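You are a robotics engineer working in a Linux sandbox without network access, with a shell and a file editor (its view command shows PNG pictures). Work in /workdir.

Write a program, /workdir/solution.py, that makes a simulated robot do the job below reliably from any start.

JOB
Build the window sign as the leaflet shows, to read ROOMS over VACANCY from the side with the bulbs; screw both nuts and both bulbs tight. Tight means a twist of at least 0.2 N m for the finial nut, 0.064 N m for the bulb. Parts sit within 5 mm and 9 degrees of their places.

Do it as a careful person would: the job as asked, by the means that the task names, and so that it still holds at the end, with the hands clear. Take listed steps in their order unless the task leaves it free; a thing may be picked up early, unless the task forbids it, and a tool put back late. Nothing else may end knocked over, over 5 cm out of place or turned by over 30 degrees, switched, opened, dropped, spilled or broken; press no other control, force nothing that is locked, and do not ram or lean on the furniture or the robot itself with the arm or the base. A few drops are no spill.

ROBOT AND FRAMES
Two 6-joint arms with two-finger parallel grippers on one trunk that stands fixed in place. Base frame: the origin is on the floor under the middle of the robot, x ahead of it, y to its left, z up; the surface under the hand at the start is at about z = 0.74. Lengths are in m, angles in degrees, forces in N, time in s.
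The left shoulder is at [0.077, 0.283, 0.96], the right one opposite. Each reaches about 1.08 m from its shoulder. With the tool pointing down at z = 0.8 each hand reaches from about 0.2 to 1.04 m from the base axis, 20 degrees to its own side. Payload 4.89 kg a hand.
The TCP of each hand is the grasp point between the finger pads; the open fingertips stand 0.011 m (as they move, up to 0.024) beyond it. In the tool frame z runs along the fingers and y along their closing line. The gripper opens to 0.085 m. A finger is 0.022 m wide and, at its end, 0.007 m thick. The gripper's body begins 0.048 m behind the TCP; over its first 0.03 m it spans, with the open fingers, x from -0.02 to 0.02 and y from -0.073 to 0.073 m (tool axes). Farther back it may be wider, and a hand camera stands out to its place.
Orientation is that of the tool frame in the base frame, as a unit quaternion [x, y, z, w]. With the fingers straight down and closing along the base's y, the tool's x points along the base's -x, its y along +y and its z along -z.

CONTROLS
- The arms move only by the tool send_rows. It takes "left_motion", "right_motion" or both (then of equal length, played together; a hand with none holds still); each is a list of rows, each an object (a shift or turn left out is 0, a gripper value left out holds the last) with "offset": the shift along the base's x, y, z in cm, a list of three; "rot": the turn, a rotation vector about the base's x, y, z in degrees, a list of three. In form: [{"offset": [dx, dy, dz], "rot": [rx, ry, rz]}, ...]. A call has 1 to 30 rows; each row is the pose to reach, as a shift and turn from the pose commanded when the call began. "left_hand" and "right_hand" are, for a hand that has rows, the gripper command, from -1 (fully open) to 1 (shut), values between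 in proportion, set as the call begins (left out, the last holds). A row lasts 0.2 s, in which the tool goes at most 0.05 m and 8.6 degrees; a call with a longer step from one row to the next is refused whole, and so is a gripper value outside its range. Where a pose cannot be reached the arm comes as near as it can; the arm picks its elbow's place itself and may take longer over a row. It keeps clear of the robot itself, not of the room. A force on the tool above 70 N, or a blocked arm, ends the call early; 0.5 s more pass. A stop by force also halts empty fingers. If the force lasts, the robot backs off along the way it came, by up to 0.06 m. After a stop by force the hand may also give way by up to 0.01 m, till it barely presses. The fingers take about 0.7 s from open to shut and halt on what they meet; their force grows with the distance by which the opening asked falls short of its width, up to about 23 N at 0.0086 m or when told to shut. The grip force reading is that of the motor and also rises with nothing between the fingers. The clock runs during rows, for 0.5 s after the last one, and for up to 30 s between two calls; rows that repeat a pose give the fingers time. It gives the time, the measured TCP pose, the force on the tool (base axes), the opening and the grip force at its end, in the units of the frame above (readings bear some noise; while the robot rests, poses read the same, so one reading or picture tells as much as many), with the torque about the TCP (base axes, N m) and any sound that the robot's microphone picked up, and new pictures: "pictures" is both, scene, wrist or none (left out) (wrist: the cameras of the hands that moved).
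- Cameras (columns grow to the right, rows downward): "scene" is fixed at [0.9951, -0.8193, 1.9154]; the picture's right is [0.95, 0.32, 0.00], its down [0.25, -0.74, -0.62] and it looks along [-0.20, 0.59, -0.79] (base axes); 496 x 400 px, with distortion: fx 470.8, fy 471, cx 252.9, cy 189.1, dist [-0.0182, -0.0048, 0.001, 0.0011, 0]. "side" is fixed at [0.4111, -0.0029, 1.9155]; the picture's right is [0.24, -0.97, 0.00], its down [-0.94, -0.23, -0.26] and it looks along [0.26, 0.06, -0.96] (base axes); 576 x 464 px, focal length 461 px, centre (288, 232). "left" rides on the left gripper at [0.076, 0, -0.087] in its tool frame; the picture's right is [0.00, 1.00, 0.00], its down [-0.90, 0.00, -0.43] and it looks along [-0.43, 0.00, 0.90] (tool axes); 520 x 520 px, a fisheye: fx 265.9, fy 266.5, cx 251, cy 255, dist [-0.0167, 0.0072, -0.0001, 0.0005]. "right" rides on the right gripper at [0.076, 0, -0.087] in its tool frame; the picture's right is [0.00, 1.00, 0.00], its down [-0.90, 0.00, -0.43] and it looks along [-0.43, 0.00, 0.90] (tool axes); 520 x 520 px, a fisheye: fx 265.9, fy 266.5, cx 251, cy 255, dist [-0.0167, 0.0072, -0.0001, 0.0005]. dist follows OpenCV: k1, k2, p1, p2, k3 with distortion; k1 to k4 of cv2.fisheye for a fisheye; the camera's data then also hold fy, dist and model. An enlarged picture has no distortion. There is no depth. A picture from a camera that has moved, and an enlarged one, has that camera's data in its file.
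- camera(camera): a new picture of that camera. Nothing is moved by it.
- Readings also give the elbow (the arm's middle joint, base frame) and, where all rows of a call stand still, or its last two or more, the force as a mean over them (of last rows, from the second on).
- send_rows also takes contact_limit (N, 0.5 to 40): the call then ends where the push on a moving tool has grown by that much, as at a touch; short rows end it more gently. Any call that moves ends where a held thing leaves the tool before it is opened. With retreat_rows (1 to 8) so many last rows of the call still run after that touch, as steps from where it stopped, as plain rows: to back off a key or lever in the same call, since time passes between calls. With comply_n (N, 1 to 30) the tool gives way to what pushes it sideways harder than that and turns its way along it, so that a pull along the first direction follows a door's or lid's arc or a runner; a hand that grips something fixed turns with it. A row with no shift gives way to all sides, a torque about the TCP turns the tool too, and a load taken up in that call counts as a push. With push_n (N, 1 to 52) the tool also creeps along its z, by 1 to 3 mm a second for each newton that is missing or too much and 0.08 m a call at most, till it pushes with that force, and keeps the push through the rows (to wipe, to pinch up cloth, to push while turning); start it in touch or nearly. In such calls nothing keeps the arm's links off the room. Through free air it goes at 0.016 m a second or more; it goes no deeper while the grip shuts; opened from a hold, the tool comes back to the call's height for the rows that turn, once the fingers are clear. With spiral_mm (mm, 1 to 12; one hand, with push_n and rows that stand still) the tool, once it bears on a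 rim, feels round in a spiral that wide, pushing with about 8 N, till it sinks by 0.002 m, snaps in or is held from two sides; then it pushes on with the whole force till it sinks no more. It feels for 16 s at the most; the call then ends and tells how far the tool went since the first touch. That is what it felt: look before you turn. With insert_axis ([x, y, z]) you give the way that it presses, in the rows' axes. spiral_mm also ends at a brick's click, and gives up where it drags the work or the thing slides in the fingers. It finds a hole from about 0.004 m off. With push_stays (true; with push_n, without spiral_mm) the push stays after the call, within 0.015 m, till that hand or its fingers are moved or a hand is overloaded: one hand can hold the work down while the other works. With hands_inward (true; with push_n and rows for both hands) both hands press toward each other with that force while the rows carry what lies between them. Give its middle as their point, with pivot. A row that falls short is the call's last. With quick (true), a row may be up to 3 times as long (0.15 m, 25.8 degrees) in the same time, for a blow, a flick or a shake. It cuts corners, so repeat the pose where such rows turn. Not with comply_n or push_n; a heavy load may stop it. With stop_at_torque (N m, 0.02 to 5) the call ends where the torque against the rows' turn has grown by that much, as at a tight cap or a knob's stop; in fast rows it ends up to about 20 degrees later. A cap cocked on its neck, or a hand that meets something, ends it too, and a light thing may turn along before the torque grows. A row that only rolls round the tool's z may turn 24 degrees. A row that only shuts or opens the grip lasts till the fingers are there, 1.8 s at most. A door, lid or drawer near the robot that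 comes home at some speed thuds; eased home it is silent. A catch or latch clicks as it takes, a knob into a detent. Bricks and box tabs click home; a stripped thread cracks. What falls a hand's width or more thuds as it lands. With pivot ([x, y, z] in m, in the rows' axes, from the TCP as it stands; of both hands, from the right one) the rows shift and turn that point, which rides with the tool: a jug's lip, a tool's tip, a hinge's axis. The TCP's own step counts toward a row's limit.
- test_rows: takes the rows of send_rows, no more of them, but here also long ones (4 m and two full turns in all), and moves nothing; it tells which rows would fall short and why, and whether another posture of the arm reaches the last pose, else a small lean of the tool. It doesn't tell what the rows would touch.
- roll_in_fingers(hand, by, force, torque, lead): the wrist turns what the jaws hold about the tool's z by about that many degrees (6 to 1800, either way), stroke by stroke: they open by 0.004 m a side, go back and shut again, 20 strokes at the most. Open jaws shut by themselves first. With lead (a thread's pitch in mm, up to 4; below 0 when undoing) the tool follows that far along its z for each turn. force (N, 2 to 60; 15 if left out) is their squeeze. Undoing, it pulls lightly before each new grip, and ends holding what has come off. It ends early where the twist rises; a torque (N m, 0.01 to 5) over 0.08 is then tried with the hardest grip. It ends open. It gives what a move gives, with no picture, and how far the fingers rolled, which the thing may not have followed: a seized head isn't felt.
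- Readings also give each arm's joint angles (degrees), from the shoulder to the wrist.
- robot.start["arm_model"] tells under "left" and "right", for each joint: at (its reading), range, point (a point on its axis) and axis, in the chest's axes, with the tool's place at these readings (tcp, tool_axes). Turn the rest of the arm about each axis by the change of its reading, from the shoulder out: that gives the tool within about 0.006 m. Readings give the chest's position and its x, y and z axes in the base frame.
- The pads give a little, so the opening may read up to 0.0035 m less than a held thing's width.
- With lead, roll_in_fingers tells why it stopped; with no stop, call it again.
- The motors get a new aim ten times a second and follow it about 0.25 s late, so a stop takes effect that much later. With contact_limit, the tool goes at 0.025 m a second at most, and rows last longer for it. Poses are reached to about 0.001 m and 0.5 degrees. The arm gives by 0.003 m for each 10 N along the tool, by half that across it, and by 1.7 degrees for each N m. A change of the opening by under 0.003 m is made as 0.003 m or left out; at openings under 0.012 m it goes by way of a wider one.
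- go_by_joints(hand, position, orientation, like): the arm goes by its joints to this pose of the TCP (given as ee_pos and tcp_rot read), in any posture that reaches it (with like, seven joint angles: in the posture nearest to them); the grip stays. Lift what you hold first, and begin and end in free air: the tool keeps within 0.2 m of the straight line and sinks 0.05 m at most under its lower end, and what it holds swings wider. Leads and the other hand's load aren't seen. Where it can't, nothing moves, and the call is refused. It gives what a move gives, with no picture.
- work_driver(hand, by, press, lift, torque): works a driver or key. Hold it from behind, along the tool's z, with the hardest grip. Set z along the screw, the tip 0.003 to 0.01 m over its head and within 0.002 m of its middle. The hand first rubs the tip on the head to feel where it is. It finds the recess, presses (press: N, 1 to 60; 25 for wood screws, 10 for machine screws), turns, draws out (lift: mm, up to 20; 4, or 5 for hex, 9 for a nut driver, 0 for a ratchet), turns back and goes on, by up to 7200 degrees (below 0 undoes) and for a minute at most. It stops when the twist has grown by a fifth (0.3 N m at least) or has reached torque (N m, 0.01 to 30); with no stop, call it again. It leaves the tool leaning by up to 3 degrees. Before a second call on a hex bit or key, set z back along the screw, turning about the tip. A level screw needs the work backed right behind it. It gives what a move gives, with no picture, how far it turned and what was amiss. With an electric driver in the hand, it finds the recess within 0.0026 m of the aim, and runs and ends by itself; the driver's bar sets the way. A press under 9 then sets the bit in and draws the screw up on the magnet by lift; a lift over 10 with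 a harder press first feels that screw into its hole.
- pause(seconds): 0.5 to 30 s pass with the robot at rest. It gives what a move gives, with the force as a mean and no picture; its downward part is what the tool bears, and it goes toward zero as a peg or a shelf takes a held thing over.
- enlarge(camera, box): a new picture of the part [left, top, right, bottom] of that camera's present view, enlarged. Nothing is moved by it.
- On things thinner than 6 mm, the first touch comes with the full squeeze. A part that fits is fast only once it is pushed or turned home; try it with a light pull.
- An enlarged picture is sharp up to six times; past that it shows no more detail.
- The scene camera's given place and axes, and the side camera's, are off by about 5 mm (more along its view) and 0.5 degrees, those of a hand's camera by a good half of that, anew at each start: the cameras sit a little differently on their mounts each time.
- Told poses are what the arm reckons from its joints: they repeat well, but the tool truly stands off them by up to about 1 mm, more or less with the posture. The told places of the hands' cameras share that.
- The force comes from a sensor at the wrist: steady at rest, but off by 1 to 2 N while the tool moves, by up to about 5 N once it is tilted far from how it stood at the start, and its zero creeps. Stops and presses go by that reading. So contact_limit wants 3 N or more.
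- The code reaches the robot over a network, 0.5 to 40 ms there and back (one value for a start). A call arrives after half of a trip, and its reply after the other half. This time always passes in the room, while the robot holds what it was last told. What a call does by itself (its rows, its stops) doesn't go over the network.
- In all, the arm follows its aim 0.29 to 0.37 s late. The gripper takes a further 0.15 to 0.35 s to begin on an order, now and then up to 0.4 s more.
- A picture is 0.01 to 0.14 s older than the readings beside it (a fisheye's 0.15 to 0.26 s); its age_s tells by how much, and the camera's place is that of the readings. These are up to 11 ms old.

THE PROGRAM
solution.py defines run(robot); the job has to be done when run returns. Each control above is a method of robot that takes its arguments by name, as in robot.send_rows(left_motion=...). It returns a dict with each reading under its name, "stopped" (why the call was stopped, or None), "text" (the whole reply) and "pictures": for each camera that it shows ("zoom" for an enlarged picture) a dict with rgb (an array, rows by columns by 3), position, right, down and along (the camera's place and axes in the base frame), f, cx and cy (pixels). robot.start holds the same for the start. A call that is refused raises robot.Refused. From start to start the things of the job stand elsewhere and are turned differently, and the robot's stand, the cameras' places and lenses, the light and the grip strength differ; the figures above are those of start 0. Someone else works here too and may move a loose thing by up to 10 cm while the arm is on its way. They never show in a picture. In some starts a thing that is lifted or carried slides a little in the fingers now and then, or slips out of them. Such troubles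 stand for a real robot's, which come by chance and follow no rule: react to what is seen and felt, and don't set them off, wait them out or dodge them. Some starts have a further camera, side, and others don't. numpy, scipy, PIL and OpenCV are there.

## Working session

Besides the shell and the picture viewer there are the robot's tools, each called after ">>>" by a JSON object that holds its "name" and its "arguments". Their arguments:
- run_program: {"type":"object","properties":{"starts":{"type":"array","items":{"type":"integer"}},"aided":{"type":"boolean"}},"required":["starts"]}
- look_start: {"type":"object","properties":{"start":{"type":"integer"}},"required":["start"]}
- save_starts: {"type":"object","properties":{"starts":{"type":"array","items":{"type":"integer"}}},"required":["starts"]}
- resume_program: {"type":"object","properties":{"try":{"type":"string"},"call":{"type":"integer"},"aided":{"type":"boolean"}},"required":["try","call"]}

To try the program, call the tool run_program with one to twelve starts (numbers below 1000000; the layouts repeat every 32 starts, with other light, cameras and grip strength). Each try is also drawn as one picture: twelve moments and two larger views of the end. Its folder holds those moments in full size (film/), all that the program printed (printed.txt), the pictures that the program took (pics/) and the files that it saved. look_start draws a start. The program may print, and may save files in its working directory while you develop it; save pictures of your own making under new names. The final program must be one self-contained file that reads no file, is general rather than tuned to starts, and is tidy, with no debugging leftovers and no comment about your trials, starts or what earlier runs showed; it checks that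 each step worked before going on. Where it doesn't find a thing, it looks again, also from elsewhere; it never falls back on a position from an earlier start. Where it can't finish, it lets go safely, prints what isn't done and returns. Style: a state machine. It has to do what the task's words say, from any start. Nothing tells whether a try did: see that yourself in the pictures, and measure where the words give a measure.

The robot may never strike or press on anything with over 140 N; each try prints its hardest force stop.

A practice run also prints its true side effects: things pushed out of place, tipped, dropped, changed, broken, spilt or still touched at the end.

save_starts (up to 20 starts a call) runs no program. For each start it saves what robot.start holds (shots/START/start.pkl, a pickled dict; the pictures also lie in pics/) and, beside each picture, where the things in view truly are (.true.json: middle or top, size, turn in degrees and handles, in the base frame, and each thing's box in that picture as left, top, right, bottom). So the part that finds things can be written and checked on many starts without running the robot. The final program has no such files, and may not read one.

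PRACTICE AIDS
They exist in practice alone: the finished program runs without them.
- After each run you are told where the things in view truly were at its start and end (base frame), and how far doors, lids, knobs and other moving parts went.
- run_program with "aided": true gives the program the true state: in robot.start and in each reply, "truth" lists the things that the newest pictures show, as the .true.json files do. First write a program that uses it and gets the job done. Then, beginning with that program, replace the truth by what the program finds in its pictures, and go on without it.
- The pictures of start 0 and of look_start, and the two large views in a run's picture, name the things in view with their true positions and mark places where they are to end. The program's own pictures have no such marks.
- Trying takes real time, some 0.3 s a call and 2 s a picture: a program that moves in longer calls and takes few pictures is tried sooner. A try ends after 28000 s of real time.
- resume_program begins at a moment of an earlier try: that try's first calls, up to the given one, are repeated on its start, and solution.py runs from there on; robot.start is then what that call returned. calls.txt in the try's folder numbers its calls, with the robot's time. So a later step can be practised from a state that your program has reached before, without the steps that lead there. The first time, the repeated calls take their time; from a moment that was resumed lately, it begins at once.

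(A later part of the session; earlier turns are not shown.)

>>> {"name": "run_program", "arguments": {"starts": [96,97,104,105,106,107,108,109], "aided": true}}

```text
start 96: the program ran to its end; ended at 1830 s after 727 calls; force stops 0; side effects: none; picture: runs/030_start96/film.png
truly, at the start (base frame, m): sign foot middle [0.77, 0.009, 0.803], turned -91.0 degrees; letter v tile middle [0.889, 0.152, 0.772], turned -180.0 degrees; letter a tile middle [0.652, 0.193, 0.772], turned -178.0 degrees; letter c tile middle [0.547, 0.409, 0.772], turned -43.0 degrees; letter a tile middle [0.898, 0.072, 0.772], turned 47.0 degrees; letter n tile middle [0.694, 0.534, 0.772], turned 112.0 degrees; letter c tile middle [0.691, 0.332, 0.772], turned 15.0 degrees; letter y tile middle [0.893, 0.348, 0.772], turned 38.0 degrees; top rail middle [0.531, -0.043, 0.75], turned -86.0 degrees; rooms board middle [0.846, -0.365, 0.786], turned -71.0 degrees; pillar middle [0.892, 0.019, 0.773], turned -93.0 degrees; pillar middle [0.676, 0.075, 0.773], turned -3.0 degrees; finial nut middle [0.873, -0.075, 0.754], turned 146.0 degrees; bulb middle [0.637, -0.055, 0.752], turned 144.0 degrees; finial nut middle [0.929, -0.144, 0.754], turned 90.0 degrees; bulb middle [0.648, -0.243, 0.752], turned -174.0 degrees
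truly, at the end (base frame, m): sign foot middle [0.77, 0.009, 0.803], turned -91.0 degrees; letter v tile middle [0.793, 0.144, 0.8], turned -92.0 degrees; letter a tile middle [0.79, 0.008, 0.8], turned -92.0 degrees; letter c tile middle [0.791, 0.053, 0.8], turned -92.0 degrees; letter a tile middle [0.792, 0.098, 0.8], turned -92.0 degrees; letter n tile middle [0.788, -0.037, 0.8], turned -92.0 degrees; letter c tile middle [0.787, -0.082, 0.8], turned -92.0 degrees; letter y tile middle [0.786, -0.126, 0.8], turned -91.0 degrees; top rail middle [0.79, 0.009, 0.844], turned -92.0 degrees; rooms board middle [0.79, 0.009, 0.883], turned -92.0 degrees; pillar middle [0.795, 0.19, 0.801], turned -137.0 degrees; pillar middle [0.786, -0.173, 0.801], turned 32.0 degrees; finial nut middle [0.786, -0.174, 0.868], turned -12.0 degrees; bulb middle [0.734, -0.172, 0.794], turned 118.0 degrees; finial nut middle [0.795, 0.19, 0.868], turned 59.0 degrees; bulb middle [0.743, 0.192, 0.794], turned -177.0 degrees
[727] The sign is built.
real 1086 calls 727 pics 207

start 97: the program ran to its end; ended at 1747 s after 711 calls; force stops 0; side effects: none; picture: runs/030_start97/film.png
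truly, at the start (base frame, m): sign foot middle [0.735, 0.077, 0.803], turned -89.0 degrees; letter v tile middle [0.858, 0.446, 0.772], turned 94.0 degrees; letter a tile middle [0.912, 0.205, 0.772], turned -165.0 degrees; letter c tile middle [0.763, 0.54, 0.772], turned -171.0 degrees; letter a tile middle [0.686, 0.373, 0.772], turned -175.0 degrees; letter n tile middle [0.555, 0.302, 0.772], turned -110.0 degrees; letter c tile middle [0.506, 0.093, 0.772], turned -66.0 degrees; letter y tile middle [0.913, 0.481, 0.772], turned -78.0 degrees; top rail middle [0.603, 0.013, 0.75], turned -80.0 degrees; rooms board middle [0.885, -0.224, 0.786], turned -116.0 degrees; pillar middle [0.533, -0.344, 0.773], turned -147.0 degrees; pillar middle [0.702, -0.229, 0.773], turned -152.0 degrees; finial nut middle [0.537, -0.22, 0.754], turned 28.0 degrees; bulb middle [0.86, -0.412, 0.752], turned 91.0 degrees; finial nut middle [0.58, -0.295, 0.754], turned -173.0 degrees; bulb middle [0.789, -0.313, 0.752], turned 41.0 degrees
truly, at the end (base frame, m): sign foot middle [0.734, 0.077, 0.803], turned -89.0 degrees; letter v tile middle [0.751, 0.211, 0.8], turned -89.0 degrees; letter a tile middle [0.753, 0.077, 0.8], turned -89.0 degrees; letter c tile middle [0.753, 0.122, 0.8], turned -89.0 degrees; letter a tile middle [0.752, 0.167, 0.8], turned -88.0 degrees; letter n tile middle [0.755, 0.033, 0.8], turned -89.0 degrees; letter c tile middle [0.756, -0.013, 0.8], turned -88.0 degrees; letter y tile middle [0.757, -0.058, 0.8], turned -88.0 degrees; top rail middle [0.755, 0.077, 0.844], turned -89.0 degrees; rooms board middle [0.755, 0.077, 0.883], turned -89.0 degrees; pillar middle [0.759, -0.105, 0.801], turned -80.0 degrees; pillar middle [0.75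, 0.259, 0.801], turned 58.0 degrees; finial nut middle [0.75, 0.259, 0.868], turned 43.0 degrees; bulb middle [0.698, 0.258, 0.794], turned -168.0 degrees; finial nut middle [0.758, -0.105, 0.868], turned -106.0 degrees; bulb middle [0.706, -0.106, 0.794], turned -152.0 degrees
[711] The sign is built.
real 1065 calls 711 pics 206

start 104: the program ran to its end; ended at 1906 s after 738 calls; force stops 0; side effects: none; picture: runs/030_start104/film.png
truly, at the start (base frame, m): sign foot middle [0.808, -0.136, 0.803], turned -91.0 degrees; letter v tile middle [0.604, -0.077, 0.772], turned -118.0 degrees; letter a tile middle [0.679, 0.303, 0.772], turned -75.0 degrees; letter c tile middle [0.689, 0.194, 0.772], turned -10.0 degrees; letter a tile middle [0.865, 0.294, 0.772], turned -79.0 degrees; letter n tile middle [0.535, 0.307, 0.772], turned -7.0 degrees; letter c tile middle [0.896, 0.193, 0.772], turned 67.0 degrees; letter y tile middle [0.662, 0.409, 0.772], turned 16.0 degrees; top rail middle [0.539, -0.123, 0.75], turned -93.0 degrees; rooms board middle [0.94, -0.5, 0.786], turned -106.0 degrees; pillar middle [0.598, -0.161, 0.773], turned -177.0 degrees; pillar middle [0.596, -0.359, 0.773], turned 115.0 degrees; finial nut middle [0.655, -0.629, 0.754], turned 47.0 degrees; bulb middle [0.694, -0.322, 0.752], turned -38.0 degrees; finial nut middle [0.518, -0.359, 0.754], turned -6.0 degrees; bulb middle [0.823, -0.453, 0.752], turned -147.0 degrees
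truly, at the end (base frame, m): sign foot middle [0.807, -0.136, 0.803], turned -91.0 degrees; letter v tile middle [0.83, -0.001, 0.8], turned -91.0 degrees; letter a tile middle [0.828, -0.047, 0.8], turned -92.0 degrees; letter c tile middle [0.824, -0.227, 0.8], turned -91.0 degrees; letter a tile middle [0.826, -0.137, 0.8], turned -91.0 degrees; letter n tile middle [0.825, -0.182, 0.8], turned -92.0 degrees; letter c tile middle [0.827, -0.092, 0.8], turned -91.0 degrees; letter y tile middle [0.823, -0.272, 0.8], turned -92.0 degrees; top rail middle [0.827, -0.136, 0.844], turned -91.0 degrees; rooms board middle [0.827, -0.136, 0.883], turned -92.0 degrees; pillar middle [0.832, 0.046, 0.801], turned -73.0 degrees; pillar middle [0.822, -0.318, 0.801], turned -126.0 degrees; finial nut middle [0.831, 0.045, 0.868], turned -34.0 degrees; bulb middle [0.77, -0.317, 0.794], turned -151.0 degrees; finial nut middle [0.822, -0.318, 0.868], turned -27.0 degrees; bulb middle [0.779, 0.047, 0.794], turned 180.0 degrees
[738] The sign is built.
real 1092 calls 738 pics 222

start 105: the program ran to its end; ended at 1676 s after 699 calls; force stops 0; side effects: none; picture: runs/030_start105/film.png
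truly, at the start (base frame, m): sign foot middle [0.692, 0.009, 0.803], turned -94.0 degrees; letter v tile middle [0.805, 0.101, 0.772], turned -24.0 degrees; letter a tile middle [0.794, 0.204, 0.772], turned -79.0 degrees; letter c tile middle [0.507, 0.542, 0.772], turned -143.0 degrees; letter a tile middle [0.464, 0.288, 0.772], turned 135.0 degrees; letter n tile middle [0.584, 0.05, 0.772], turned 168.0 degrees; letter c tile middle [0.485, 0.439, 0.772], turned -67.0 degrees; letter y tile middle [0.595, 0.495, 0.772], turned 75.0 degrees; top rail middle [0.511, -0.073, 0.75], turned -96.0 degrees; rooms board middle [0.857, -0.341, 0.786], turned -80.0 degrees; pillar middle [0.51, -0.343, 0.773], turned -52.0 degrees; pillar middle [0.691, -0.415, 0.773], turned 70.0 degrees; finial nut middle [0.681, -0.252, 0.754], turned 50.0 degrees; bulb middle [0.558, -0.518, 0.752], turned -85.0 degrees; finial nut middle [0.496, -0.457, 0.754], turned 134.0 degrees; bulb middle [0.639, -0.504, 0.752], turned -106.0 degrees
truly, at the end (base frame, m): sign foot middle [0.691, 0.009, 0.803], turned -94.0 degrees; letter v tile middle [0.72, 0.142, 0.8], turned -94.0 degrees; letter a tile middle [0.71, 0.008, 0.8], turned -94.0 degrees; letter c tile middle [0.714, 0.053, 0.8], turned -94.0 degrees; letter a tile middle [0.717, 0.098, 0.8], turned -94.0 degrees; letter n tile middle [0.707, -0.036, 0.8], turned -94.0 degrees; letter c tile middle [0.704, -0.082, 0.8], turned -94.0 degrees; letter y tile middle [0.701, -0.127, 0.8], turned -94.0 degrees; top rail middle [0.712, 0.009, 0.844], turned -94.0 degrees; rooms board middle [0.712, 0.008, 0.883], turned -94.0 degrees; pillar middle [0.723, 0.19, 0.801], turned -66.0 degrees; pillar middle [0.699, -0.174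, 0.801], turned -163.0 degrees; finial nut middle [0.724, 0.19, 0.868], turned 83.0 degrees; bulb middle [0.672, 0.193, 0.794], turned -115.0 degrees; finial nut middle [0.699, -0.174, 0.868], turned 143.0 degrees; bulb middle [0.647, -0.17, 0.794], turned -147.0 degrees
[699] The sign is built.
real 1008 calls 699 pics 204

start 106: the program ran to its end; ended at 2022 s after 819 calls; force stops 0; side effects: none; picture: runs/030_start106/film.png
truly, at the start (base frame, m): sign foot middle [0.899, -0.121, 0.803], turned -92.0 degrees; letter v tile middle [0.941, 0.216, 0.772], turned -23.0 degrees; letter a tile middle [0.715, -0.103, 0.772], turned -51.0 degrees; letter c tile middle [0.64, 0.12, 0.772], turned 152.0 degrees; letter a tile middle [0.932, 0.16, 0.772], turned 72.0 degrees; letter n tile middle [0.812, 0.329, 0.772], turned 137.0 degrees; letter c tile middle [0.8, 0.122, 0.772], turned -151.0 degrees; letter y tile middle [0.806, 0.255, 0.772], turned -76.0 degrees; top rail middle [0.657, -0.12, 0.75], turned -89.0 degrees; rooms board middle [0.869, -0.472, 0.786], turned -97.0 degrees; pillar middle [0.695, -0.44, 0.773], turned 150.0 degrees; pillar middle [0.717, -0.181, 0.773], turned -64.0 degrees; finial nut middle [0.765, -0.465, 0.754], turned -46.0 degrees; bulb middle [0.712, -0.632, 0.752], turned 15.0 degrees; finial nut middle [1.0, -0.377, 0.754], turned -97.0 degrees; bulb middle [0.777, -0.372, 0.752], turned -31.0 degrees
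truly, at the end (base frame, m): sign foot middle [0.848, -0.113, 0.803], turned -92.0 degrees; letter v tile middle [0.871, 0.021, 0.8], turned -92.0 degrees; letter a tile middle [0.87, -0.024, 0.8], turned -91.0 degrees; letter c tile middle [0.869, -0.068, 0.8], turned -92.0 degrees; letter a tile middle [0.868, -0.114, 0.8], turned -92.0 degrees; letter n tile middle [0.866, -0.159, 0.8], turned -92.0 degrees; letter c tile middle [0.864, -0.203, 0.8], turned -91.0 degrees; letter y tile middle [0.863, -0.249, 0.8], turned -92.0 degrees; top rail middle [0.869, -0.113, 0.844], turned -92.0 degrees; rooms board middle [0.869, -0.113, 0.883], turned -91.0 degrees; pillar middle [0.863, -0.296, 0.801], turned -144.0 degrees; pillar middle [0.874, 0.068, 0.801], turned -45.0 degrees; finial nut middle [0.863, -0.296, 0.868], turned -39.0 degrees; bulb middle [0.811, -0.294, 0.794], turned -61.0 degrees; finial nut middle [0.873, 0.068, 0.868], turned -73.0 degrees; bulb middle [0.822, 0.07, 0.794], turned -63.0 degrees
[819] The sign is built.
real 1156 calls 819 pics 238

start 107: the program ran to its end; ended at 2033 s after 790 calls; force stops 0; side effects: none; picture: runs/030_start107/film.png
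truly, at the start (base frame, m): sign foot middle [0.837, 0.026, 0.803], turned -87.0 degrees; letter v tile middle [0.913, 0.294, 0.772], turned -11.0 degrees; letter a tile middle [0.737, 0.063, 0.772], turned 96.0 degrees; letter c tile middle [0.601, 0.407, 0.772], turned -170.0 degrees; letter a tile middle [0.583, 0.349, 0.772], turned 118.0 degrees; letter n tile middle [0.736, 0.241, 0.772], turned 118.0 degrees; letter c tile middle [0.952, -0.084, 0.772], turned -177.0 degrees; letter y tile middle [0.917, 0.407, 0.772], turned -140.0 degrees; top rail middle [0.649, -0.051, 0.75], turned -94.0 degrees; rooms board middle [0.866, -0.323, 0.786], turned -91.0 degrees; pillar middle [0.956, -0.229, 0.773], turned -156.0 degrees; pillar middle [0.572, -0.277, 0.773], turned 13.0 degrees; finial nut middle [0.672, -0.328, 0.754], turned 141.0 degrees; bulb middle [0.79, -0.397, 0.752], turned -28.0 degrees; finial nut middle [0.563, -0.159, 0.754], turned 45.0 degrees; bulb middle [0.683, -0.453, 0.752], turned -130.0 degrees
truly, at the end (base frame, m): sign foot middle [0.836, 0.026, 0.803], turned -87.0 degrees; letter v tile middle [0.849, 0.161, 0.8], turned -87.0 degrees; letter a tile middle [0.855, 0.028, 0.8], turned -87.0 degrees; letter c tile middle [0.853, 0.072, 0.8], turned -87.0 degrees; letter a tile middle [0.851, 0.118, 0.8], turned -87.0 degrees; letter n tile middle [0.858, -0.018, 0.8], turned -87.0 degrees; letter c tile middle [0.859, -0.062, 0.8], turned -87.0 degrees; letter y tile middle [0.862, -0.108, 0.8], turned -87.0 degrees; top rail middle [0.856, 0.028, 0.844], turned 93.0 degrees; rooms board middle [0.856, 0.027, 0.883], turned -87.0 degrees; pillar middle [0.846, 0.208, 0.801], turned -57.0 degrees; pillar middle [0.864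, -0.155, 0.801], turned 85.0 degrees; finial nut middle [0.847, 0.209, 0.868], turned 122.0 degrees; bulb middle [0.795, 0.206, 0.794], turned -61.0 degrees; finial nut middle [0.865, -0.155, 0.868], turned 9.0 degrees; bulb middle [0.813, -0.157, 0.794], turned -145.0 degrees
[568] pick: stopped in row 3 (left hand): the held thing left the tool; the commanded pose is now the measured one
[790] The sign is built.
real 1217 calls 790 pics 227

start 108: the program ran to its end; ended at 2080 s after 808 calls; force stops 0; side effects: none; picture: runs/030_start108/film.png
truly, at the start (base frame, m): sign foot middle [0.797, 0.004, 0.803], turned -93.0 degrees; letter v tile middle [1.011, 0.288, 0.772], turned -14.0 degrees; letter a tile middle [0.668, 0.21, 0.772], turned 47.0 degrees; letter c tile middle [0.903, 0.457, 0.772], turned -132.0 degrees; letter a tile middle [0.756, 0.409, 0.772], turned -28.0 degrees; letter n tile middle [0.772, 0.561, 0.772], turned -59.0 degrees; letter c tile middle [0.952, 0.265, 0.772], turned -68.0 degrees; letter y tile middle [0.906, 0.17, 0.772], turned 32.0 degrees; top rail middle [0.585, 0.027, 0.75], turned -90.0 degrees; rooms board middle [0.925, -0.348, 0.786], turned -95.0 degrees; pillar middle [0.85, -0.315, 0.773], turned 146.0 degrees; pillar middle [0.9, -0.201, 0.773], turned 96.0 degrees; finial nut middle [0.694, -0.015, 0.754], turned 86.0 degrees; bulb middle [0.715, -0.284, 0.752], turned -126.0 degrees; finial nut middle [0.796, -0.321, 0.754], turned -106.0 degrees; bulb middle [0.628, -0.018, 0.752], turned -174.0 degrees
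truly, at the end (base frame, m): sign foot middle [0.796, 0.003, 0.803], turned -92.0 degrees; letter v tile middle [0.821, 0.137, 0.8], turned -93.0 degrees; letter a tile middle [0.815, 0.002, 0.8], turned -93.0 degrees; letter c tile middle [0.817, 0.048, 0.8], turned -92.0 degrees; letter a tile middle [0.82, 0.092, 0.8], turned -92.0 degrees; letter n tile middle [0.814, -0.042, 0.8], turned -93.0 degrees; letter c tile middle [0.811, -0.088, 0.8], turned -92.0 degrees; letter y tile middle [0.809, -0.132, 0.8], turned -92.0 degrees; top rail middle [0.817, 0.003, 0.844], turned -92.0 degrees; rooms board middle [0.817, 0.003, 0.883], turned -92.0 degrees; pillar middle [0.809, -0.179, 0.801], turned -128.0 degrees; pillar middle [0.824, 0.184, 0.801], turned 86.0 degrees; finial nut middle [0.809, -0.179, 0.868], turned 55.0 degrees; bulb middle [0.757, -0.177, 0.794], turned 114.0 degrees; finial nut middle [0.824, 0.184, 0.868], turned 142.0 degrees; bulb middle [0.772, 0.187, 0.794], turned -65.0 degrees
[87] pick: the fingers missed the bulb
[808] The sign is built.
real 1242 calls 808 pics 234

start 109: the program ran to its end; ended at 1782 s after 739 calls; force stops 0; side effects: none; picture: runs/030_start109/film.png
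truly, at the start (base frame, m): sign foot middle [0.693, -0.026, 0.803], turned -89.0 degrees; letter v tile middle [0.708, 0.451, 0.772], turned 123.0 degrees; letter a tile middle [0.483, 0.214, 0.772], turned -43.0 degrees; letter c tile middle [0.65, 0.25, 0.772], turned 171.0 degrees; letter a tile middle [0.575, 0.455, 0.772], turned -14.0 degrees; letter n tile middle [0.835, 0.218, 0.772], turned 112.0 degrees; letter c tile middle [0.671, 0.296, 0.772], turned 83.0 degrees; letter y tile middle [0.497, 0.398, 0.772], turned 118.0 degrees; top rail middle [0.538, -0.025, 0.75], turned -109.0 degrees; rooms board middle [0.768, -0.385, 0.786], turned -90.0 degrees; pillar middle [0.827, -0.306, 0.773], turned 137.0 degrees; pillar middle [0.68, -0.267, 0.773], turned -160.0 degrees; finial nut middle [0.814, -0.074, 0.754], turned -38.0 degrees; bulb middle [0.699, -0.324, 0.752], turned 133.0 degrees; finial nut middle [0.624, -0.547, 0.754], turned 69.0 degrees; bulb middle [0.839, -0.375, 0.752], turned -77.0 degrees
truly, at the end (base frame, m): sign foot middle [0.692, -0.026, 0.803], turned -89.0 degrees; letter v tile middle [0.709, 0.11, 0.8], turned -89.0 degrees; letter a tile middle [0.711, -0.026, 0.8], turned -89.0 degrees; letter c tile middle [0.712, -0.116, 0.8], turned -89.0 degrees; letter a tile middle [0.709, 0.064, 0.8], turned -89.0 degrees; letter n tile middle [0.712, -0.071, 0.8], turned -90.0 degrees; letter c tile middle [0.711, 0.019, 0.8], turned -89.0 degrees; letter y tile middle [0.713, -0.161, 0.8], turned -89.0 degrees; top rail middle [0.711, -0.026, 0.844], turned -89.0 degrees; rooms board middle [0.712, -0.027, 0.883], turned -89.0 degrees; pillar middle [0.71, 0.157, 0.801], turned -157.0 degrees; pillar middle [0.714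, -0.207, 0.801], turned 81.0 degrees; finial nut middle [0.714, -0.208, 0.868], turned -108.0 degrees; bulb middle [0.662, -0.208, 0.794], turned 110.0 degrees; finial nut middle [0.709, 0.156, 0.868], turned 109.0 degrees; bulb middle [0.657, 0.156, 0.794], turned -123.0 degrees
[739] The sign is built.
real 1094 calls 739 pics 216
```

```bash
cd /workdir && ls && wc -l src/*.py && python sm.py 030 2>&1 | tail -80
```

```text
build.py
dev
ds.py
dv.py
ed.py
lg.py
pics
runs
sheet.py
shots
sm.py
solution.py
src
start0
tr.py
zp.py
zs.py
   145 src/a_geometry.py
   243 src/b_shapes.py
   251 src/c_fit.py
   302 src/d_search.py
   150 src/e_motion.py
    97 src/f_space.py
   161 src/g_plan.py
   947 src/h_job.py
  2296 total
== 030_start104 @726 p216 t1876 r1075 check_sign board 
   @266 p77 approach tile Y | regard [-0.65 0.17 6.94] [-0.08 5.1 0.16] 0.65 0.95 13.60
   @269 p78 deliver tile Y | glance [-1.17 -0.26 -2.75] [0 -6.5 0.01] 0.94 31.61 1.33 T[-3.3 -1 -1.6] 179/1
   @276 p81 approach tile Y | regard [5.59 -0.07 5.8] [-0.07 17.21 0.06] 0.66 0.93 13.60
   @279 p82 deliver tile Y | glance [-6.93 -0.84 -5.96] [-0 -17.17 0.01] 0.83 31.59 0.29 T[8.9 -1.4 -1.2] -1/1
   @403 p128 plan tile | plan left None 1.96 pick (67.30,[-0 0 0]) place [662 0 740] (0.00,[0 -0 0]) [0 0 36]
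   @711 p211 insert board | lowered 7.73
== 030_start105 @690 p200 t1656 r1000 check_sign board 
   @346 p108 pick tile A | regard [-0.06 -1.11 -0.13] [-0.12 0.03 -0.02] 0.64 0.64 13.60
   @418 p134 insert pillar | lowered 97.68
        " | lowered 86.58
   @484 p156 insert rail | lowered 19.23
   @669 p195 insert board | lowered 6.20
        " | lowered 1.80
== 030_start106 @810 p234 t2000 r1147 check_sign board 
   @56 p21 draw_foot | shift [-55 10 0] right
   @68 p23 slide foot | slid [0.72 -0.25 -0.01] -91.70 0.85 None
   @143 p41 plan bulb | plan right None 74.93 pick (51.99,[-2.37 1.86 0]) place [758.99 -402.7 753.72] (120.00,[-1.73 -1 0]) [2 0 30]
   @265 p73 plan tile | plan left None 0.64 pick (-50.73,[0 -0 0]) place [713 405 740] (0.00,[0 -0 0]) [0 0 36]
   @347 p101 plan tile Y | plan left None 4.25 pick (-75.38,[-0 -0 0]) place [728 30 740] (0.00,[0 -0 0]) [0 0 36]
   @400 p118 plan tile N | plan left None 54.35 pick (-42.91,[0 -0 0]) place [803 390 740] (60.00,[0 -0 0]) [0 0 36]
   @457 p136 plan tile | plan left None 15.81 pick (71.90,[-0 -0 0]) place [803 390 740] (0.00,[0 -0 0]) [0 0 36]
== 030_start107 @781 p223 t2010 r1208 check_sign board 
   @128 p38 plan bulb | plan right None 67.25 pick (-124.64,[10.01 -6.92 0]) place [773.7 -270.99 753.72] (-30.00,[6.5 11.26 -0]) [-3.86 0 31.04]
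   @450 p141 insert pillar | lowered 86.17
   @472 p148 plan pillar | plan right None 28.69 pick (-113.25,[13.78 -5.92 0]) place [731 -105 740] (15.00,[-3.88 14.49 0]) [-2.07 0 36.27]
   @508 p158 insert pillar | lowered 86.59
   @561 p176 pick nut | !! pick: stopped in row 3 (left hand): the held thing left the tool; the commanded pose is now the measured one
   @568 p177 recover nut | short of nut (([558 -164 754],0.42),([712 -392 754],0.16),([714 -389 754],0.13))
   @604 p190 insert nut | lowered 5.42
   @763 p218 insert board | lowered 2.17
== 030_start108 @795 p228 t2052 r1229 check_sign board 
   @0 p0 take_stock | short of tile (([1121 -305 854],0.51),([1108 -308 846],0.30),([1220 -326 786],0.30))
   @80 p30 plan bulb | plan right None 127.06 pick (89.39,[3 14.96 -0]) place [692.7 -74.01 753.72] (30.00,[1 -1.73 0]) [4 0 30]
   @80 p30 pick bulb | !! pick: the fingers missed the bulb
   @167 p51 plan bulb | plan left None 188.49 pick (-94.70,[4.02 14.71 -0]) place [634.01 -227.3 753.72] (-60.00,[1.73 1 -0]) [2 0 6]
   @167 p51 pick bulb | regard [-9.59 0.05 3.58] [-0 -19.34 0.02] 0.07 0.67 12.00
   @177 p53 set_down bulb | regard [-4.53 0.23 3.73] [-0 -1.52 0] 0.67 0.80 11.50
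        " | gone ((bulb,[650 -255 753]))
   @271 p75 plan tile | plan right None 0.27 pick (47.35,[-0 0 0]) place [650 -255 740] (0.00,[0 -0 0]) [0 0 36]
   @519 p162 insert pillar | lowered 87.15
   @552 p173 insert pillar | lowered 87.22
   @587 p184 insert rail | lowered 19.23
   @778 p223 insert board | lowered 1.67
== 030_start109 @730 p212 t1761 r1085 check_sign board 
   @129 p38 plan bulb | plan right None 78.81 pick (5.08,[14.64 4.58 -0]) place [583.01 -302.3 753.72] (-60.00,[1.73 1 -0]) [4 0 30]
   @258 p73 insert tile Y | lowered 3.30
   @281 p81 plan tile | plan left None 0.72 pick (-13.63,[-0 0 0]) place [854 330 740] (0.00,[0 -0 0]) [0 0 36]
   @524 p168 insert rail | lowered 20.44
   @713 p207 insert board | lowered 1.56
== 030_start96 @718 p203 t1810 r1078 check_sign board 
   @77 p28 insert bulb | lowered 1.83
   @143 p40 approach bulb | sight foot [3.07 0.91 0.14] 0.02 0.95
   @148 p42 insert bulb | lowered 1.63
   @492 p155 insert rail | lowered 9.12
   @686 p192 approach board | regard [-5.19 -0.23 3.14] [-0.06 2.5 0] 0.71 0.90 8.00
   @688 p193 deliver board | glance [-1.29 0.43 -2.65] [-0.02 -2.76 -0] 0.98 30.68 0.47 T[2.3 -0.4 -3.4] -180/0
   @700 p198 insert board | lowered 1.76
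== 030_start97 @699 p200 t1722 r1051 check_sign board 
   @77 p27 approach bulb | sight foot [3.4 1.06 0.27] 0.04 0.89
   @146 p43 insert bulb | lowered 1.82
   @423 p134 insert pillar | lowered 86.86
   @459 p145 insert pillar | lowered 97.49
        " | lowered 85.59
   @680 p195 insert board | lowered 1.92
```

```bash
cd /workdir && cat build.py && cat sm.py && cat lg.py && ls runs | tail -20
```

```text
"""build.py final | dev [folder call] [-h 'halt expr'] [-x experiment.py]"""
import sys,glob,re
src=''.join(open(f).read() for f in sorted(glob.glob('/workdir/src/*.py')))
a=sys.argv[1:]
def opt(k):
    if k in a: i=a.index(k);v=a[i+1];del a[i:i+2];return v
h,x=opt('-h'),opt('-x')
if a[0]=='final':
    src=''.join(l for l in src.splitlines(True) if 'dbg(' not in l and 'dbg_state(' not in l and '# dev' not in l)
else:
    src+=open('/workdir/dev/wrap.py').read()+f"\nRESUME={(a[1],int(a[2])) if len(a)>1 else None}\nHALT={'lambda job,state:'+h if h else None}\nEXPERIMENT=None\n"+(open(x).read() if x else '')
compile(src,'solution.py','exec');open('/workdir/solution.py','w').write(src)
# sm.py RUN... : anomalies of a run's log
import sys,glob,re
def nums(s): return [float(x) for x in re.findall(r'-?\d+\.?\d*',s)]
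for r in sys.argv[1:]:
  for run in sorted(glob.glob(f'/workdir/runs/{r}*')):
    try: L=open(run+'/log.txt').read().splitlines()
    except Exception: print(run,'no log');continue
    print('==',run.split('/')[-1],[l for l in L if l[0]=='@'][-1]);st='';shown=None;low=0
    for l in L:
        if l[0]=='@': st=' '.join(w for w in l.split() if not re.match(r'[tr]\d',w));continue
        w=l.split();k=w[0];n=nums(l);bad=False
        if k=='TRUE' and n[3]>790: continue
        if k in('!!','SOUND','TRUE','short','shift','slid','note','glance'): bad='is built' not in l
        elif k=='gone': bad='gone ()' not in l
        elif k=='peck': bad=n[0]>0
        elif k=='lowered': bad=n[0]>1.5;l=' '.join(w[:2])
        elif k=='regard': bad=max(map(abs,n[:3]))>2.2 or max(map(abs,n[3:6]))>2 or n[7]<0.65
        elif k=='refit': bad=max(map(abs,n[3:6]))>3 or n[9]<0.6
        elif k=='sight': bad=max(map(abs,n[:3]))>3 or n[4]<0.5
        elif k=='gauge': bad=n[-1]<0.55
        elif k=='mount': bad=n[-1]<0.75
        elif k=='plan': bad=w[2]=='None'
        elif k=='rolled': bad=not(950<n[0]<1200 or 1900<n[0]<2350)
        if bad: print('  ',st if st!=shown else '     "','|',l.strip()[:130]);shown=st
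# lg.py RUN a b [regex to drop] : log lines between calls
import sys,re,glob
run=glob.glob(f'/workdir/runs/{sys.argv[1]}*')[0];a,b=int(sys.argv[2]),int(sys.argv[3]);drop=sys.argv[4] if len(sys.argv)>4 else 'square|vantage';n=0
for l in open(run+'/log.txt'):
    if l[0]=='@':
        n=int(l.split()[0][1:]);l=' '.join(w for w in l.split() if not re.match(r'[tr]\d',w))
    if a<=n<=b and not re.search(drop,l): print(l.rstrip()[:170])
025_start45
026_start46
026_start47
027_start46
028_start72
028_start73
028_start74
028_start75
029_start76
029_start77
029_start78
029_start79
030_start104
030_start105
030_start106
030_start107
030_start108
030_start109
030_start96
030_start97
```

```bash
cd /workdir && cat src/a_geometry.py src/b_shapes.py
```

```text
"""Build the ROOMS / VACANCY window sign in the order of its leaflet.

Lengths are in millimetres and angles in degrees; poses are 4 x 4 matrices in the base frame.
Every thing is located by fitting a model of its edges to pictures of the hand cameras.
"""
import collections
import functools
import itertools

import cv2
import numpy as np
from scipy import ndimage
from scipy.spatial import cKDTree
from scipy.spatial.distance import cdist
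from scipy.spatial.transform import Rotation

TABLE = 740.0
X, Y, Z = np.eye(3)


# ---------------------------------------------------------------- geometry

def turn(vector):
    return Rotation.from_rotvec(np.asarray(vector, float), degrees=True).as_matrix()


def turn_of(matrix):
    return Rotation.from_matrix(matrix[:3, :3]).as_rotvec(degrees=True)


def frame(at=(0, 0, 0), rot=None):
    pose = np.eye(4)
    pose[:3, 3] = at
    if rot is not None:
        pose[:3, :3] = rot
    return pose


def shifted(pose, by):
    return frame(pose[:3, 3] + by, pose[:3, :3])


def inverse(pose):
    return frame(-pose[:3, :3].T @ pose[:3, 3], pose[:3, :3].T)


def carry(pose, points):
    return np.asarray(points, float) @ pose[:3, :3].T + pose[:3, 3]


def length(vectors):
    return np.linalg.norm(vectors, axis=-1)


def unit(vectors):
    return vectors / np.maximum(length(vectors), 1e-9)[..., None]


def dot(a, b):
    return np.einsum('...i,...i->...', a, b)


def angle(a, b):
    return np.degrees(np.arccos(np.clip(dot(unit(a), unit(b)), -1, 1)))


def heading(vector):
    return np.degrees(np.arctan2(vector[1], vector[0]))


def swing(a, b):
    """The rotation vector of the shortest turn that takes direction a to direction b."""
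    return unit(np.cross(a, b)) * angle(a, b)


def grid(*axes):
    return np.stack(np.meshgrid(*axes, indexing='ij'), -1).reshape(-1, len(axes)).astype(float)


class Solids:
    """Boxes and cylinders, one a row: middle (3), half sizes (3), round (1), axes (9)."""

    def __init__(self, rows):
        self.rows = np.asarray(rows, float).reshape(-1, 16)
        self.middle, self.half = self.rows[:, :3], self.rows[:, 3:6]
        self.round, self.axes = self.rows[:, 6] > 0, self.rows[:, 7:].reshape(-1, 3, 3)

    @staticmethod
    def row(low, high, is_round=False):
        low, high = np.minimum(low, high), np.maximum(low, high)
        return np.r_[(low + high) / 2, (high - low) / 2, is_round, np.eye(3).ravel()]

    @staticmethod
    def join(many):
        return Solids(np.vstack([np.zeros((0, 16))] + [one.rows for one in many]))

    def moved(self, pose):
        axes = (pose[:3, :3] @ self.axes).reshape(-1, 9)
        return Solids(np.c_[carry(pose, self.middle), self.half, self.round, axes])

    def grown(self, by):
        return Solids(np.c_[self.middle, np.maximum(self.half + by, 0.01), self.rows[:, 6:]])

    def corners(self):
        """Points that span the solids: eight a box and sixteen a cylinder."""
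        square = grid((-1, 1), (-1, 1), (-1, 1))
        ring = np.array([(np.cos(k * np.pi / 4), np.sin(k * np.pi / 4), z) for k in range(8) for z in (-1, 1)])
        return np.vstack([middle + ((ring if is_round else square) * half) @ axes.T for middle, half, is_round, axes
                          in zip(self.middle, self.half, self.round, self.axes)])

    def local(self, points):
        return (points[None] - self.middle[:, None]) @ self.axes

    def gaps(self, points):
        """Signed distances, solids by points."""
        local = self.local(points)
        over = np.abs(local) - self.half[:, None]
        over[self.round, :, 0] = length(local[self.round, :, :2]) - self.half[self.round, :1]
        over[self.round, :, 1] = -1e6
        return length(np.maximum(over, 0)) + np.minimum(over.max(-1), 0)

    def near(self, point, within):
        return Solids(self.rows[self.gaps(np.asarray(point, float)[None])[:, 0] < within])

    def distance(self, points):
        return self.gaps(points).min(0) if len(self.rows) else np.full(len(points), 1e6)

    def hide(self, points, eye):
        """Which points have a solid between them and the eye."""
        if not len(self.rows) or not len(points):
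            return np.zeros(len(points), bool)
        start = self.local(eye[None])
        way = self.local(points) - start + 1e-9
        one, two = (-self.half[:, None] - start) / way, (self.half[:, None] - start) / way
        enter, leave = np.minimum(one, two), np.maximum(one, two)
        flat_start, flat_way = start[self.round, :, :2], way[self.round, :, :2]
        a, b = dot(flat_way, flat_way), (flat_start * flat_way).sum(-1)
        square = b * b - a * (dot(flat_start, flat_start) - self.half[self.round, :1] ** 2)
        root = np.sign(square) * np.sqrt(np.abs(square))
        enter[self.round, :, 0], leave[self.round, :, 0] = (-b - root) / a, (-b + root) / a
        enter, leave = enter.max(-1), leave.min(-1)
        return ((enter < leave) & (enter < 1) & (leave > 0)).any(0)


# ---------------------------------------------------------------- models of the things

class Shape:
    """A rigid model: solids, edges, turned surfaces and coloured spots of its skin."""

    def __init__(self, colour):
        self.colour = colour
        self.blocks, self.lines, self.turned, self.spots = [], [], [], []

    def line(self, points, one, two, radius=0.0, weight=1.0):
        """An edge through the points, between faces with these normals, rounded by the radius."""
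        along = unit(np.gradient(points, axis=0))
        columns = [points, along, one + 0 * points, two + 0 * points, np.tile([radius, weight], (len(points), 1))]
        self.lines.append(np.hstack(columns))

    def straight(self, start, end, one, two=None, radius=0.0, weight=1.0):
        start, end = np.asarray(start, float), np.asarray(end, float)
        count = max(int(length(end - start)), 4)
        share = (np.arange(count)[:, None] + 1) / (count + 1)
        self.line(start + share * (end - start), one, one if two is None else two, radius, weight)

    def box(self, low, high, radius=0.0, weight=1.0, paint=True):
        low, high = np.array(low, float), np.array(high, float)
        self.blocks.append(Solids.row(low, high))
        middle, half = (low + high) / 2, (high - low) / 2 - radius
        for axis in range(3):
            along, first, second = np.roll(np.eye(3), -axis, 0)
            for one, two in itertools.product((first, -first), (second, -second)):
                centre = middle + (one + two) * half
                if weight:
                    self.straight(centre - along * half, centre + along * half, one, two, radius, weight)
            steps = [np.linspace(-1, 1, 2 * int(size / 8) + 3)[1::2] for size in 2 * half]
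            for side in (-1, 1):
                steps[axis] = [side]
                self.paint(middle + grid(*steps) * (half + radius), along * side, self.colour if paint else None)

    def paint(self, points, normals, colour):
        self.spots.append((points, normals + 0 * points, colour))

    def opening(self, x, y, z, weight=1.0):
        """The rim of a rectangular hollow in a top face."""
        corners = [(x[0], y[0], z), (x[1], y[0], z), (x[1], y[1], z), (x[0], y[1], z)]
        for start, end in zip(corners, corners[1:] + corners[:1]):
            self.straight(start, end, Z, weight=weight)

    @staticmethod
    def spokes(radius, spacing=1.0):
        turns = np.linspace(0, 2 * np.pi, max(int(2 * np.pi * radius / spacing), 6), endpoint=False)
        return np.c_[np.cos(turns), np.sin(turns), 0 * turns]

    def hole(self, centre, radius, normal=Z, weight=2.0):
        self.line(np.array(centre, float) + radius * self.spokes(radius, 0.5), normal, normal, weight=weight)

    def lathe(self, profile, at=(0, 0), rims=(), colour=None, weight=1.0):
        """A turned body from its (radius, height) profile, bottom up; rims lists its sharp corners."""
        profile, foot = np.array(profile, float), np.r_[at, 0.0]
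        steps = np.diff(profile, axis=0)
        normals = np.vstack([(0, -1), unit(np.c_[steps[:, 1], -steps[:, 0]]), (0, 1)])
        for (radius, height), step, normal in zip(profile, steps, normals[1:]):
            if step[1] > 0:
                count = max(int(length(step) / 0.7), 2)
                along = (radius, height) + (np.arange(count)[:, None] + 0.5) / count * step
                self.turned.append(np.c_[along, np.tile(np.r_[normal, unit(step), at, weight], (count, 1))])
                slices = int(abs(step[0]) / 2) + 1
                for k in range(slices):
                    (r0, z0), (r1, z1) = (radius, height) + np.array([[k], [k + 1]]) / slices * step
                    inner = min(r0, r1)
                    self.blocks.append(Solids.row(foot + (-inner, -inner, z0), foot + (inner, inner, z1), True))
            count = int(length(step) / 5) + 1
            for r, z in (radius, height) + (np.arange(count)[:, None] + 0.5) / count * step:
                out = self.spokes(r, 5)
                self.paint(foot + r * out + z * Z, normal[0] * out + normal[1] * Z, colour or self.colour)
        for index in rims:
            (radius, height), below, above = profile[index], normals[index], normals[index + 1]
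            out = self.spokes(radius, 0.7)
            self.line(foot + radius * out + height * Z, below[0] * out + below[1] * Z,
                      above[0] * out + above[1] * Z, weight=weight)

    def finish(self, middle=None):
        self.solids = Solids(self.blocks)
        self.edges = np.vstack(self.lines)
        self.sides = np.vstack([np.zeros((0, 9))] + self.turned)
        self.skin = np.vstack([points for points, _, _ in self.spots])
        self.skin_normals = np.vstack([normals for _, normals, _ in self.spots])
        self.skin_colours = np.concatenate([[str(colour)] * len(points) for points, _, colour in self.spots])
        self.hull = np.vstack([self.edges[::4, :3], self.skin])
        low, high = self.hull.min(0), self.hull.max(0)
        self.middle, self.radius = (low + high) / 2 if middle is None else middle, length(high - low) / 2
        return self

    def outline(self, eye):
        """The edges as seen from the eye: points, directions, weights and outward normals on the silhouette."""
        points, along, one, two = (self.edges[:, k:k + 3] for k in (0, 3, 6, 9))
        radius, weight = self.edges[:, 12], self.edges[:, 13]
        sight, inner = unit(eye - points), self.solids.grown(-0.4)
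        shows_one, shows_two = dot(one, sight) > 0.03, dot(two, sight) > 0.03
        limb = shows_one != shows_two
        across = unit(np.cross(along, sight))
        across *= np.sign(dot(across, one + two))[:, None]
        points = points + radius[:, None] * np.where(limb[:, None], across, unit(one + two))
        weight = weight * np.where(limb | (dot(one, two) > 0.999), 1.0, 0.3 * (dot(one, two) < 0.9))
        seen = shows_one | shows_two
        seen[seen] = ~inner.hide((points + 0.4 * radius[:, None] * (one + two))[seen], eye)
        parts = [(points[seen], along[seen], weight[seen], (across * limb[:, None])[seen])]
        r, z, nr, nz, tr, tz, cx, cy, weight = self.sides.T
        cosine = (r - nz * (eye[2] - z) / nr) / np.maximum(np.hypot(eye[0] - cx, eye[1] - cy), 1e-6)
        for side in (-1, 1):
            bearing = np.arctan2(eye[1] - cy, eye[0] - cx) + side * np.arccos(np.clip(cosine, -1, 1))
            c, s = np.cos(bearing), np.sin(bearing)
            points = np.c_[cx + r * c, cy + r * s, z]
            seen = (np.abs(cosine) < 0.97) & ~inner.hide(points, eye)
            parts.append((points[seen], np.c_[tr * c, tr * s, tz][seen], weight[seen], np.c_[nr * c, nr * s, nz][seen]))
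        return [np.concatenate(column) for column in zip(*parts)]


FOOT_TOP, POCKET_TOP, SOCKET_TOP, POST_TOP = 28.0, 37.3, 42.0, 126.0
END, POST_Y, SOCKET_Y, POCKET_PITCH = 182.0, 20.0, -32.0, 45.0
TILE_HEIGHT, PILLAR_HEIGHT, RAIL_HEIGHT = 64.0, 66.0, 20.0


def foot_shape():
    shape = Shape('dark')
    shape.box((-204.8, -54.8, 0.8), (204.8, 54.8, FOOT_TOP), radius=4.0, weight=0.4)
    shape.box((-160.9, POST_Y - 11.9, FOOT_TOP - 5), (160.9, POST_Y + 11.9, POCKET_TOP), weight=0.3)
    for x in POCKET_PITCH * np.arange(-3, 4):
        shape.opening((x - 20.6, x + 20.6), (POST_Y - 6.6, POST_Y + 6.6), POCKET_TOP, 0.5)
    for x in (-END, END):
        shape.lathe([(10.9, FOOT_TOP), (10.9, SOCKET_TOP - 0.6), (10.3, SOCKET_TOP)], (x, SOCKET_Y), (1,), 'brass')
        shape.hole((x, SOCKET_Y, SOCKET_TOP), 6.45)
        shape.lathe([(3.9, FOOT_TOP), (3.9, POST_TOP - 1.5), (2.95, POST_TOP)], (x, POST_Y), (1, 2), 'brass')
    return shape.finish()


def tile_shape():
    shape = Shape('cream')
    shape.box((-20, -6, 0), (20, 6, TILE_HEIGHT), radius=1.5)
    return shape.finish()


def bulb_shape():
    shape = Shape('orange')
    shape.lathe([(5.8, 0), (5.8, 14.8)], rims=(0,), colour='steel', weight=0.4)
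    shape.lathe([(6.4, 14.8), (12.5, 21.4), (12.5, 39.4), (10.4, 45.4), (4, 49.4)], rims=(1, 3, 4))
    return shape.finish(middle=32 * Z)


def nut_shape():
    shape = Shape('brass')
    shape.lathe([(13.45, 0), (13.45, 13.8), (12.65, 14.7), (10.05, 14.7), (8.7, 20), (1.9, 28.6)], rims=(0, 1, 3, 5))
    return shape.finish()


def pillar_shape():
    shape = Shape('brown')
    shape.lathe([(9.85, 0), (10.45, 0.6), (10.45, PILLAR_HEIGHT - 0.6), (9.85, PILLAR_HEIGHT)], rims=(1, 2))
    for z in (5.9, PILLAR_HEIGHT - 7.3):
        shape.lathe([(11.45, z), (11.45, z + 1.4)], rims=(0, 1), colour='brass')
    shape.hole((0, 0, PILLAR_HEIGHT), 4.6)
    shape.hole((0, 0, 0), 4.6, -Z)
    return shape.finish()


def rail_shape():
    shape = Shape('brown')
    shape.box((-199.9, -16, 0), (199.9, 16, RAIL_HEIGHT))
    shape.opening((-90.7, 90.7), (-4.6, 4.6), RAIL_HEIGHT)
    for x in (-END, END):
        shape.hole((x, 0, RAIL_HEIGHT), 4.8)
        shape.hole((x, 0, 0), 4.8, -Z)
    return shape.finish()


def board_shape():
    shape = Shape('green')
    arc = np.linspace(0, np.pi, 17)
    corners = [(-89.4, 0), (89.4, 0)] + list(zip(89.4 * np.cos(arc), 54.6 + 21.45 * np.sin(arc)))
    corners = [np.array([x, 0, z]) for x, z in corners]
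    for before, start, end in zip(np.roll(corners, 1, 0), corners, np.roll(corners, -1, 0)):
        outward = unit(np.cross(Y, end - start))
        shape.straight(start - 3.4 * Y, start + 3.4 * Y, outward, unit(np.cross(Y, start - before)), 0.55, 4.0)
        for face in (-Y, Y):
            shape.straight(start + 3.4 * face, end + 3.4 * face, face, outward, 0.55)
    for x, height in ((90, 54.6), (70, 68), (35, 74.4)):
        shape.box((-x, -4, 0), (x, 4, height), weight=0)
    return shape.finish()


def block_shape(half_long, half_wide, pockets=(), holes=()):
    """A wooden holder."""
    shape = Shape('wood')
    shape.box((-half_long, -half_wide, 0), (half_long, half_wide, 16))
    for x, along, across in pockets:
        shape.opening((x - along, x + along), (-across, across), 16, 0.5)
    for x in holes:
        shape.hole((x, 0, 16), 7, weight=0.5)
    return shape.finish()


def leaflet_shape():
    """A leaning sheet on its easel, told by its darkest drawings."""
    shape = Shape('ink')
    sheet = frame((0, 0, 5), turn(-30 * X))
    corners = list(carry(sheet, [(-210, 0, 0), (210, 0, 0), (210, 0, 297), (-210, 0, 297)]))
    facing = -sheet[:3, 1]
    for start, end in zip(corners, corners[1:] + corners[:1]):
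        shape.straight(start, end, facing)
    for x, z, colour in (((80, 190), (32, 52), 'ink'), ((-40, 40), (24, 32), 'ink'), ((-170, -95), (198, 204), 'ink'),
                         ((80, 190), (2, 18), 'paper'), ((80, 190), (64, 74), 'paper'), ((-160, -110), (225, 255), 'paper'),
                         ((20, 200), (272, 290), 'paper')):
        shape.paint(carry(sheet, grid(np.arange(*x, 6.0), [0], np.arange(*z, 6.0))), facing, colour)
    shape.paint(carry(sheet, grid(np.arange(-210, 211, 15.0), [0], np.linspace(0, 297, 21))), facing, None)
    shape.paint(grid([-210, 210], np.arange(0, 200, 15.0), np.arange(0, 60, 15.0)), facing, None)
    shape.blocks = list(Solids(Solids.row((-210, 0.5, 0), (210, 120, 297))).moved(sheet).rows)
    return shape.finish()


SHAPES = {'foot': foot_shape(), 'tile': tile_shape(), 'bulb': bulb_shape(), 'nut': nut_shape(),
          'pillar': pillar_shape(), 'rail': rail_shape(), 'board': board_shape(), 'leaflet': leaflet_shape(),
          'rack': block_shape(104.5, 25, [(x, 23, 7.5) for x in (-76, -25.3, 25.3, 76)]),
          'stand': block_shape(99.7, 25, [(0, 91.9, 5.5)]), 'holder': block_shape(54.8, 20, holes=(-30, 30))}


def tip_reach(width):
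    """How far the fingertips stand beyond the TCP at this opening."""
    return np.sqrt(57.1 ** 2 - (width / 2 - 5.4) ** 2) - 32.4


@functools.cache
def hand_solids(width):
    """Fingers, links, body, camera and wrist in the tool frame; the first two are the pads."""
    tip, gap = tip_reach(width), width / 2
    sided = [((-11, gap, tip - 37.5), (11, gap + 7, tip)),
             ((-8, gap + 7, tip - 40), (8, gap + 14.5, tip - 6.5)),
             ((-16, gap + 0.5, tip - 56), (16, gap + 30, tip - 37.5)),
             ((-19.5, min(gap, 10), -96), (19.5, 66 + width / 12, tip - 56 - (85 - width) / 6)),
             ((-19.5, gap + 0.5, -70), (19.5, gap + 42 - width / 7, tip - 50))]
    rows = [Solids.row(np.multiply(low, (1, side, 1)), np.multiply(high, (1, side, 1)))
            for low, high in sided for side in (-1, 1)]
    rows += [Solids.row((-19, -41, -105), (19, 41, -48)), Solids.row((-55, -14, -121), (-30, 14, -82)),
             Solids.row((-41, -41, -312), (41, 41, -100), True), Solids.row((35, -15, -124), (98, 15, -81))]
    return Solids(rows)
```

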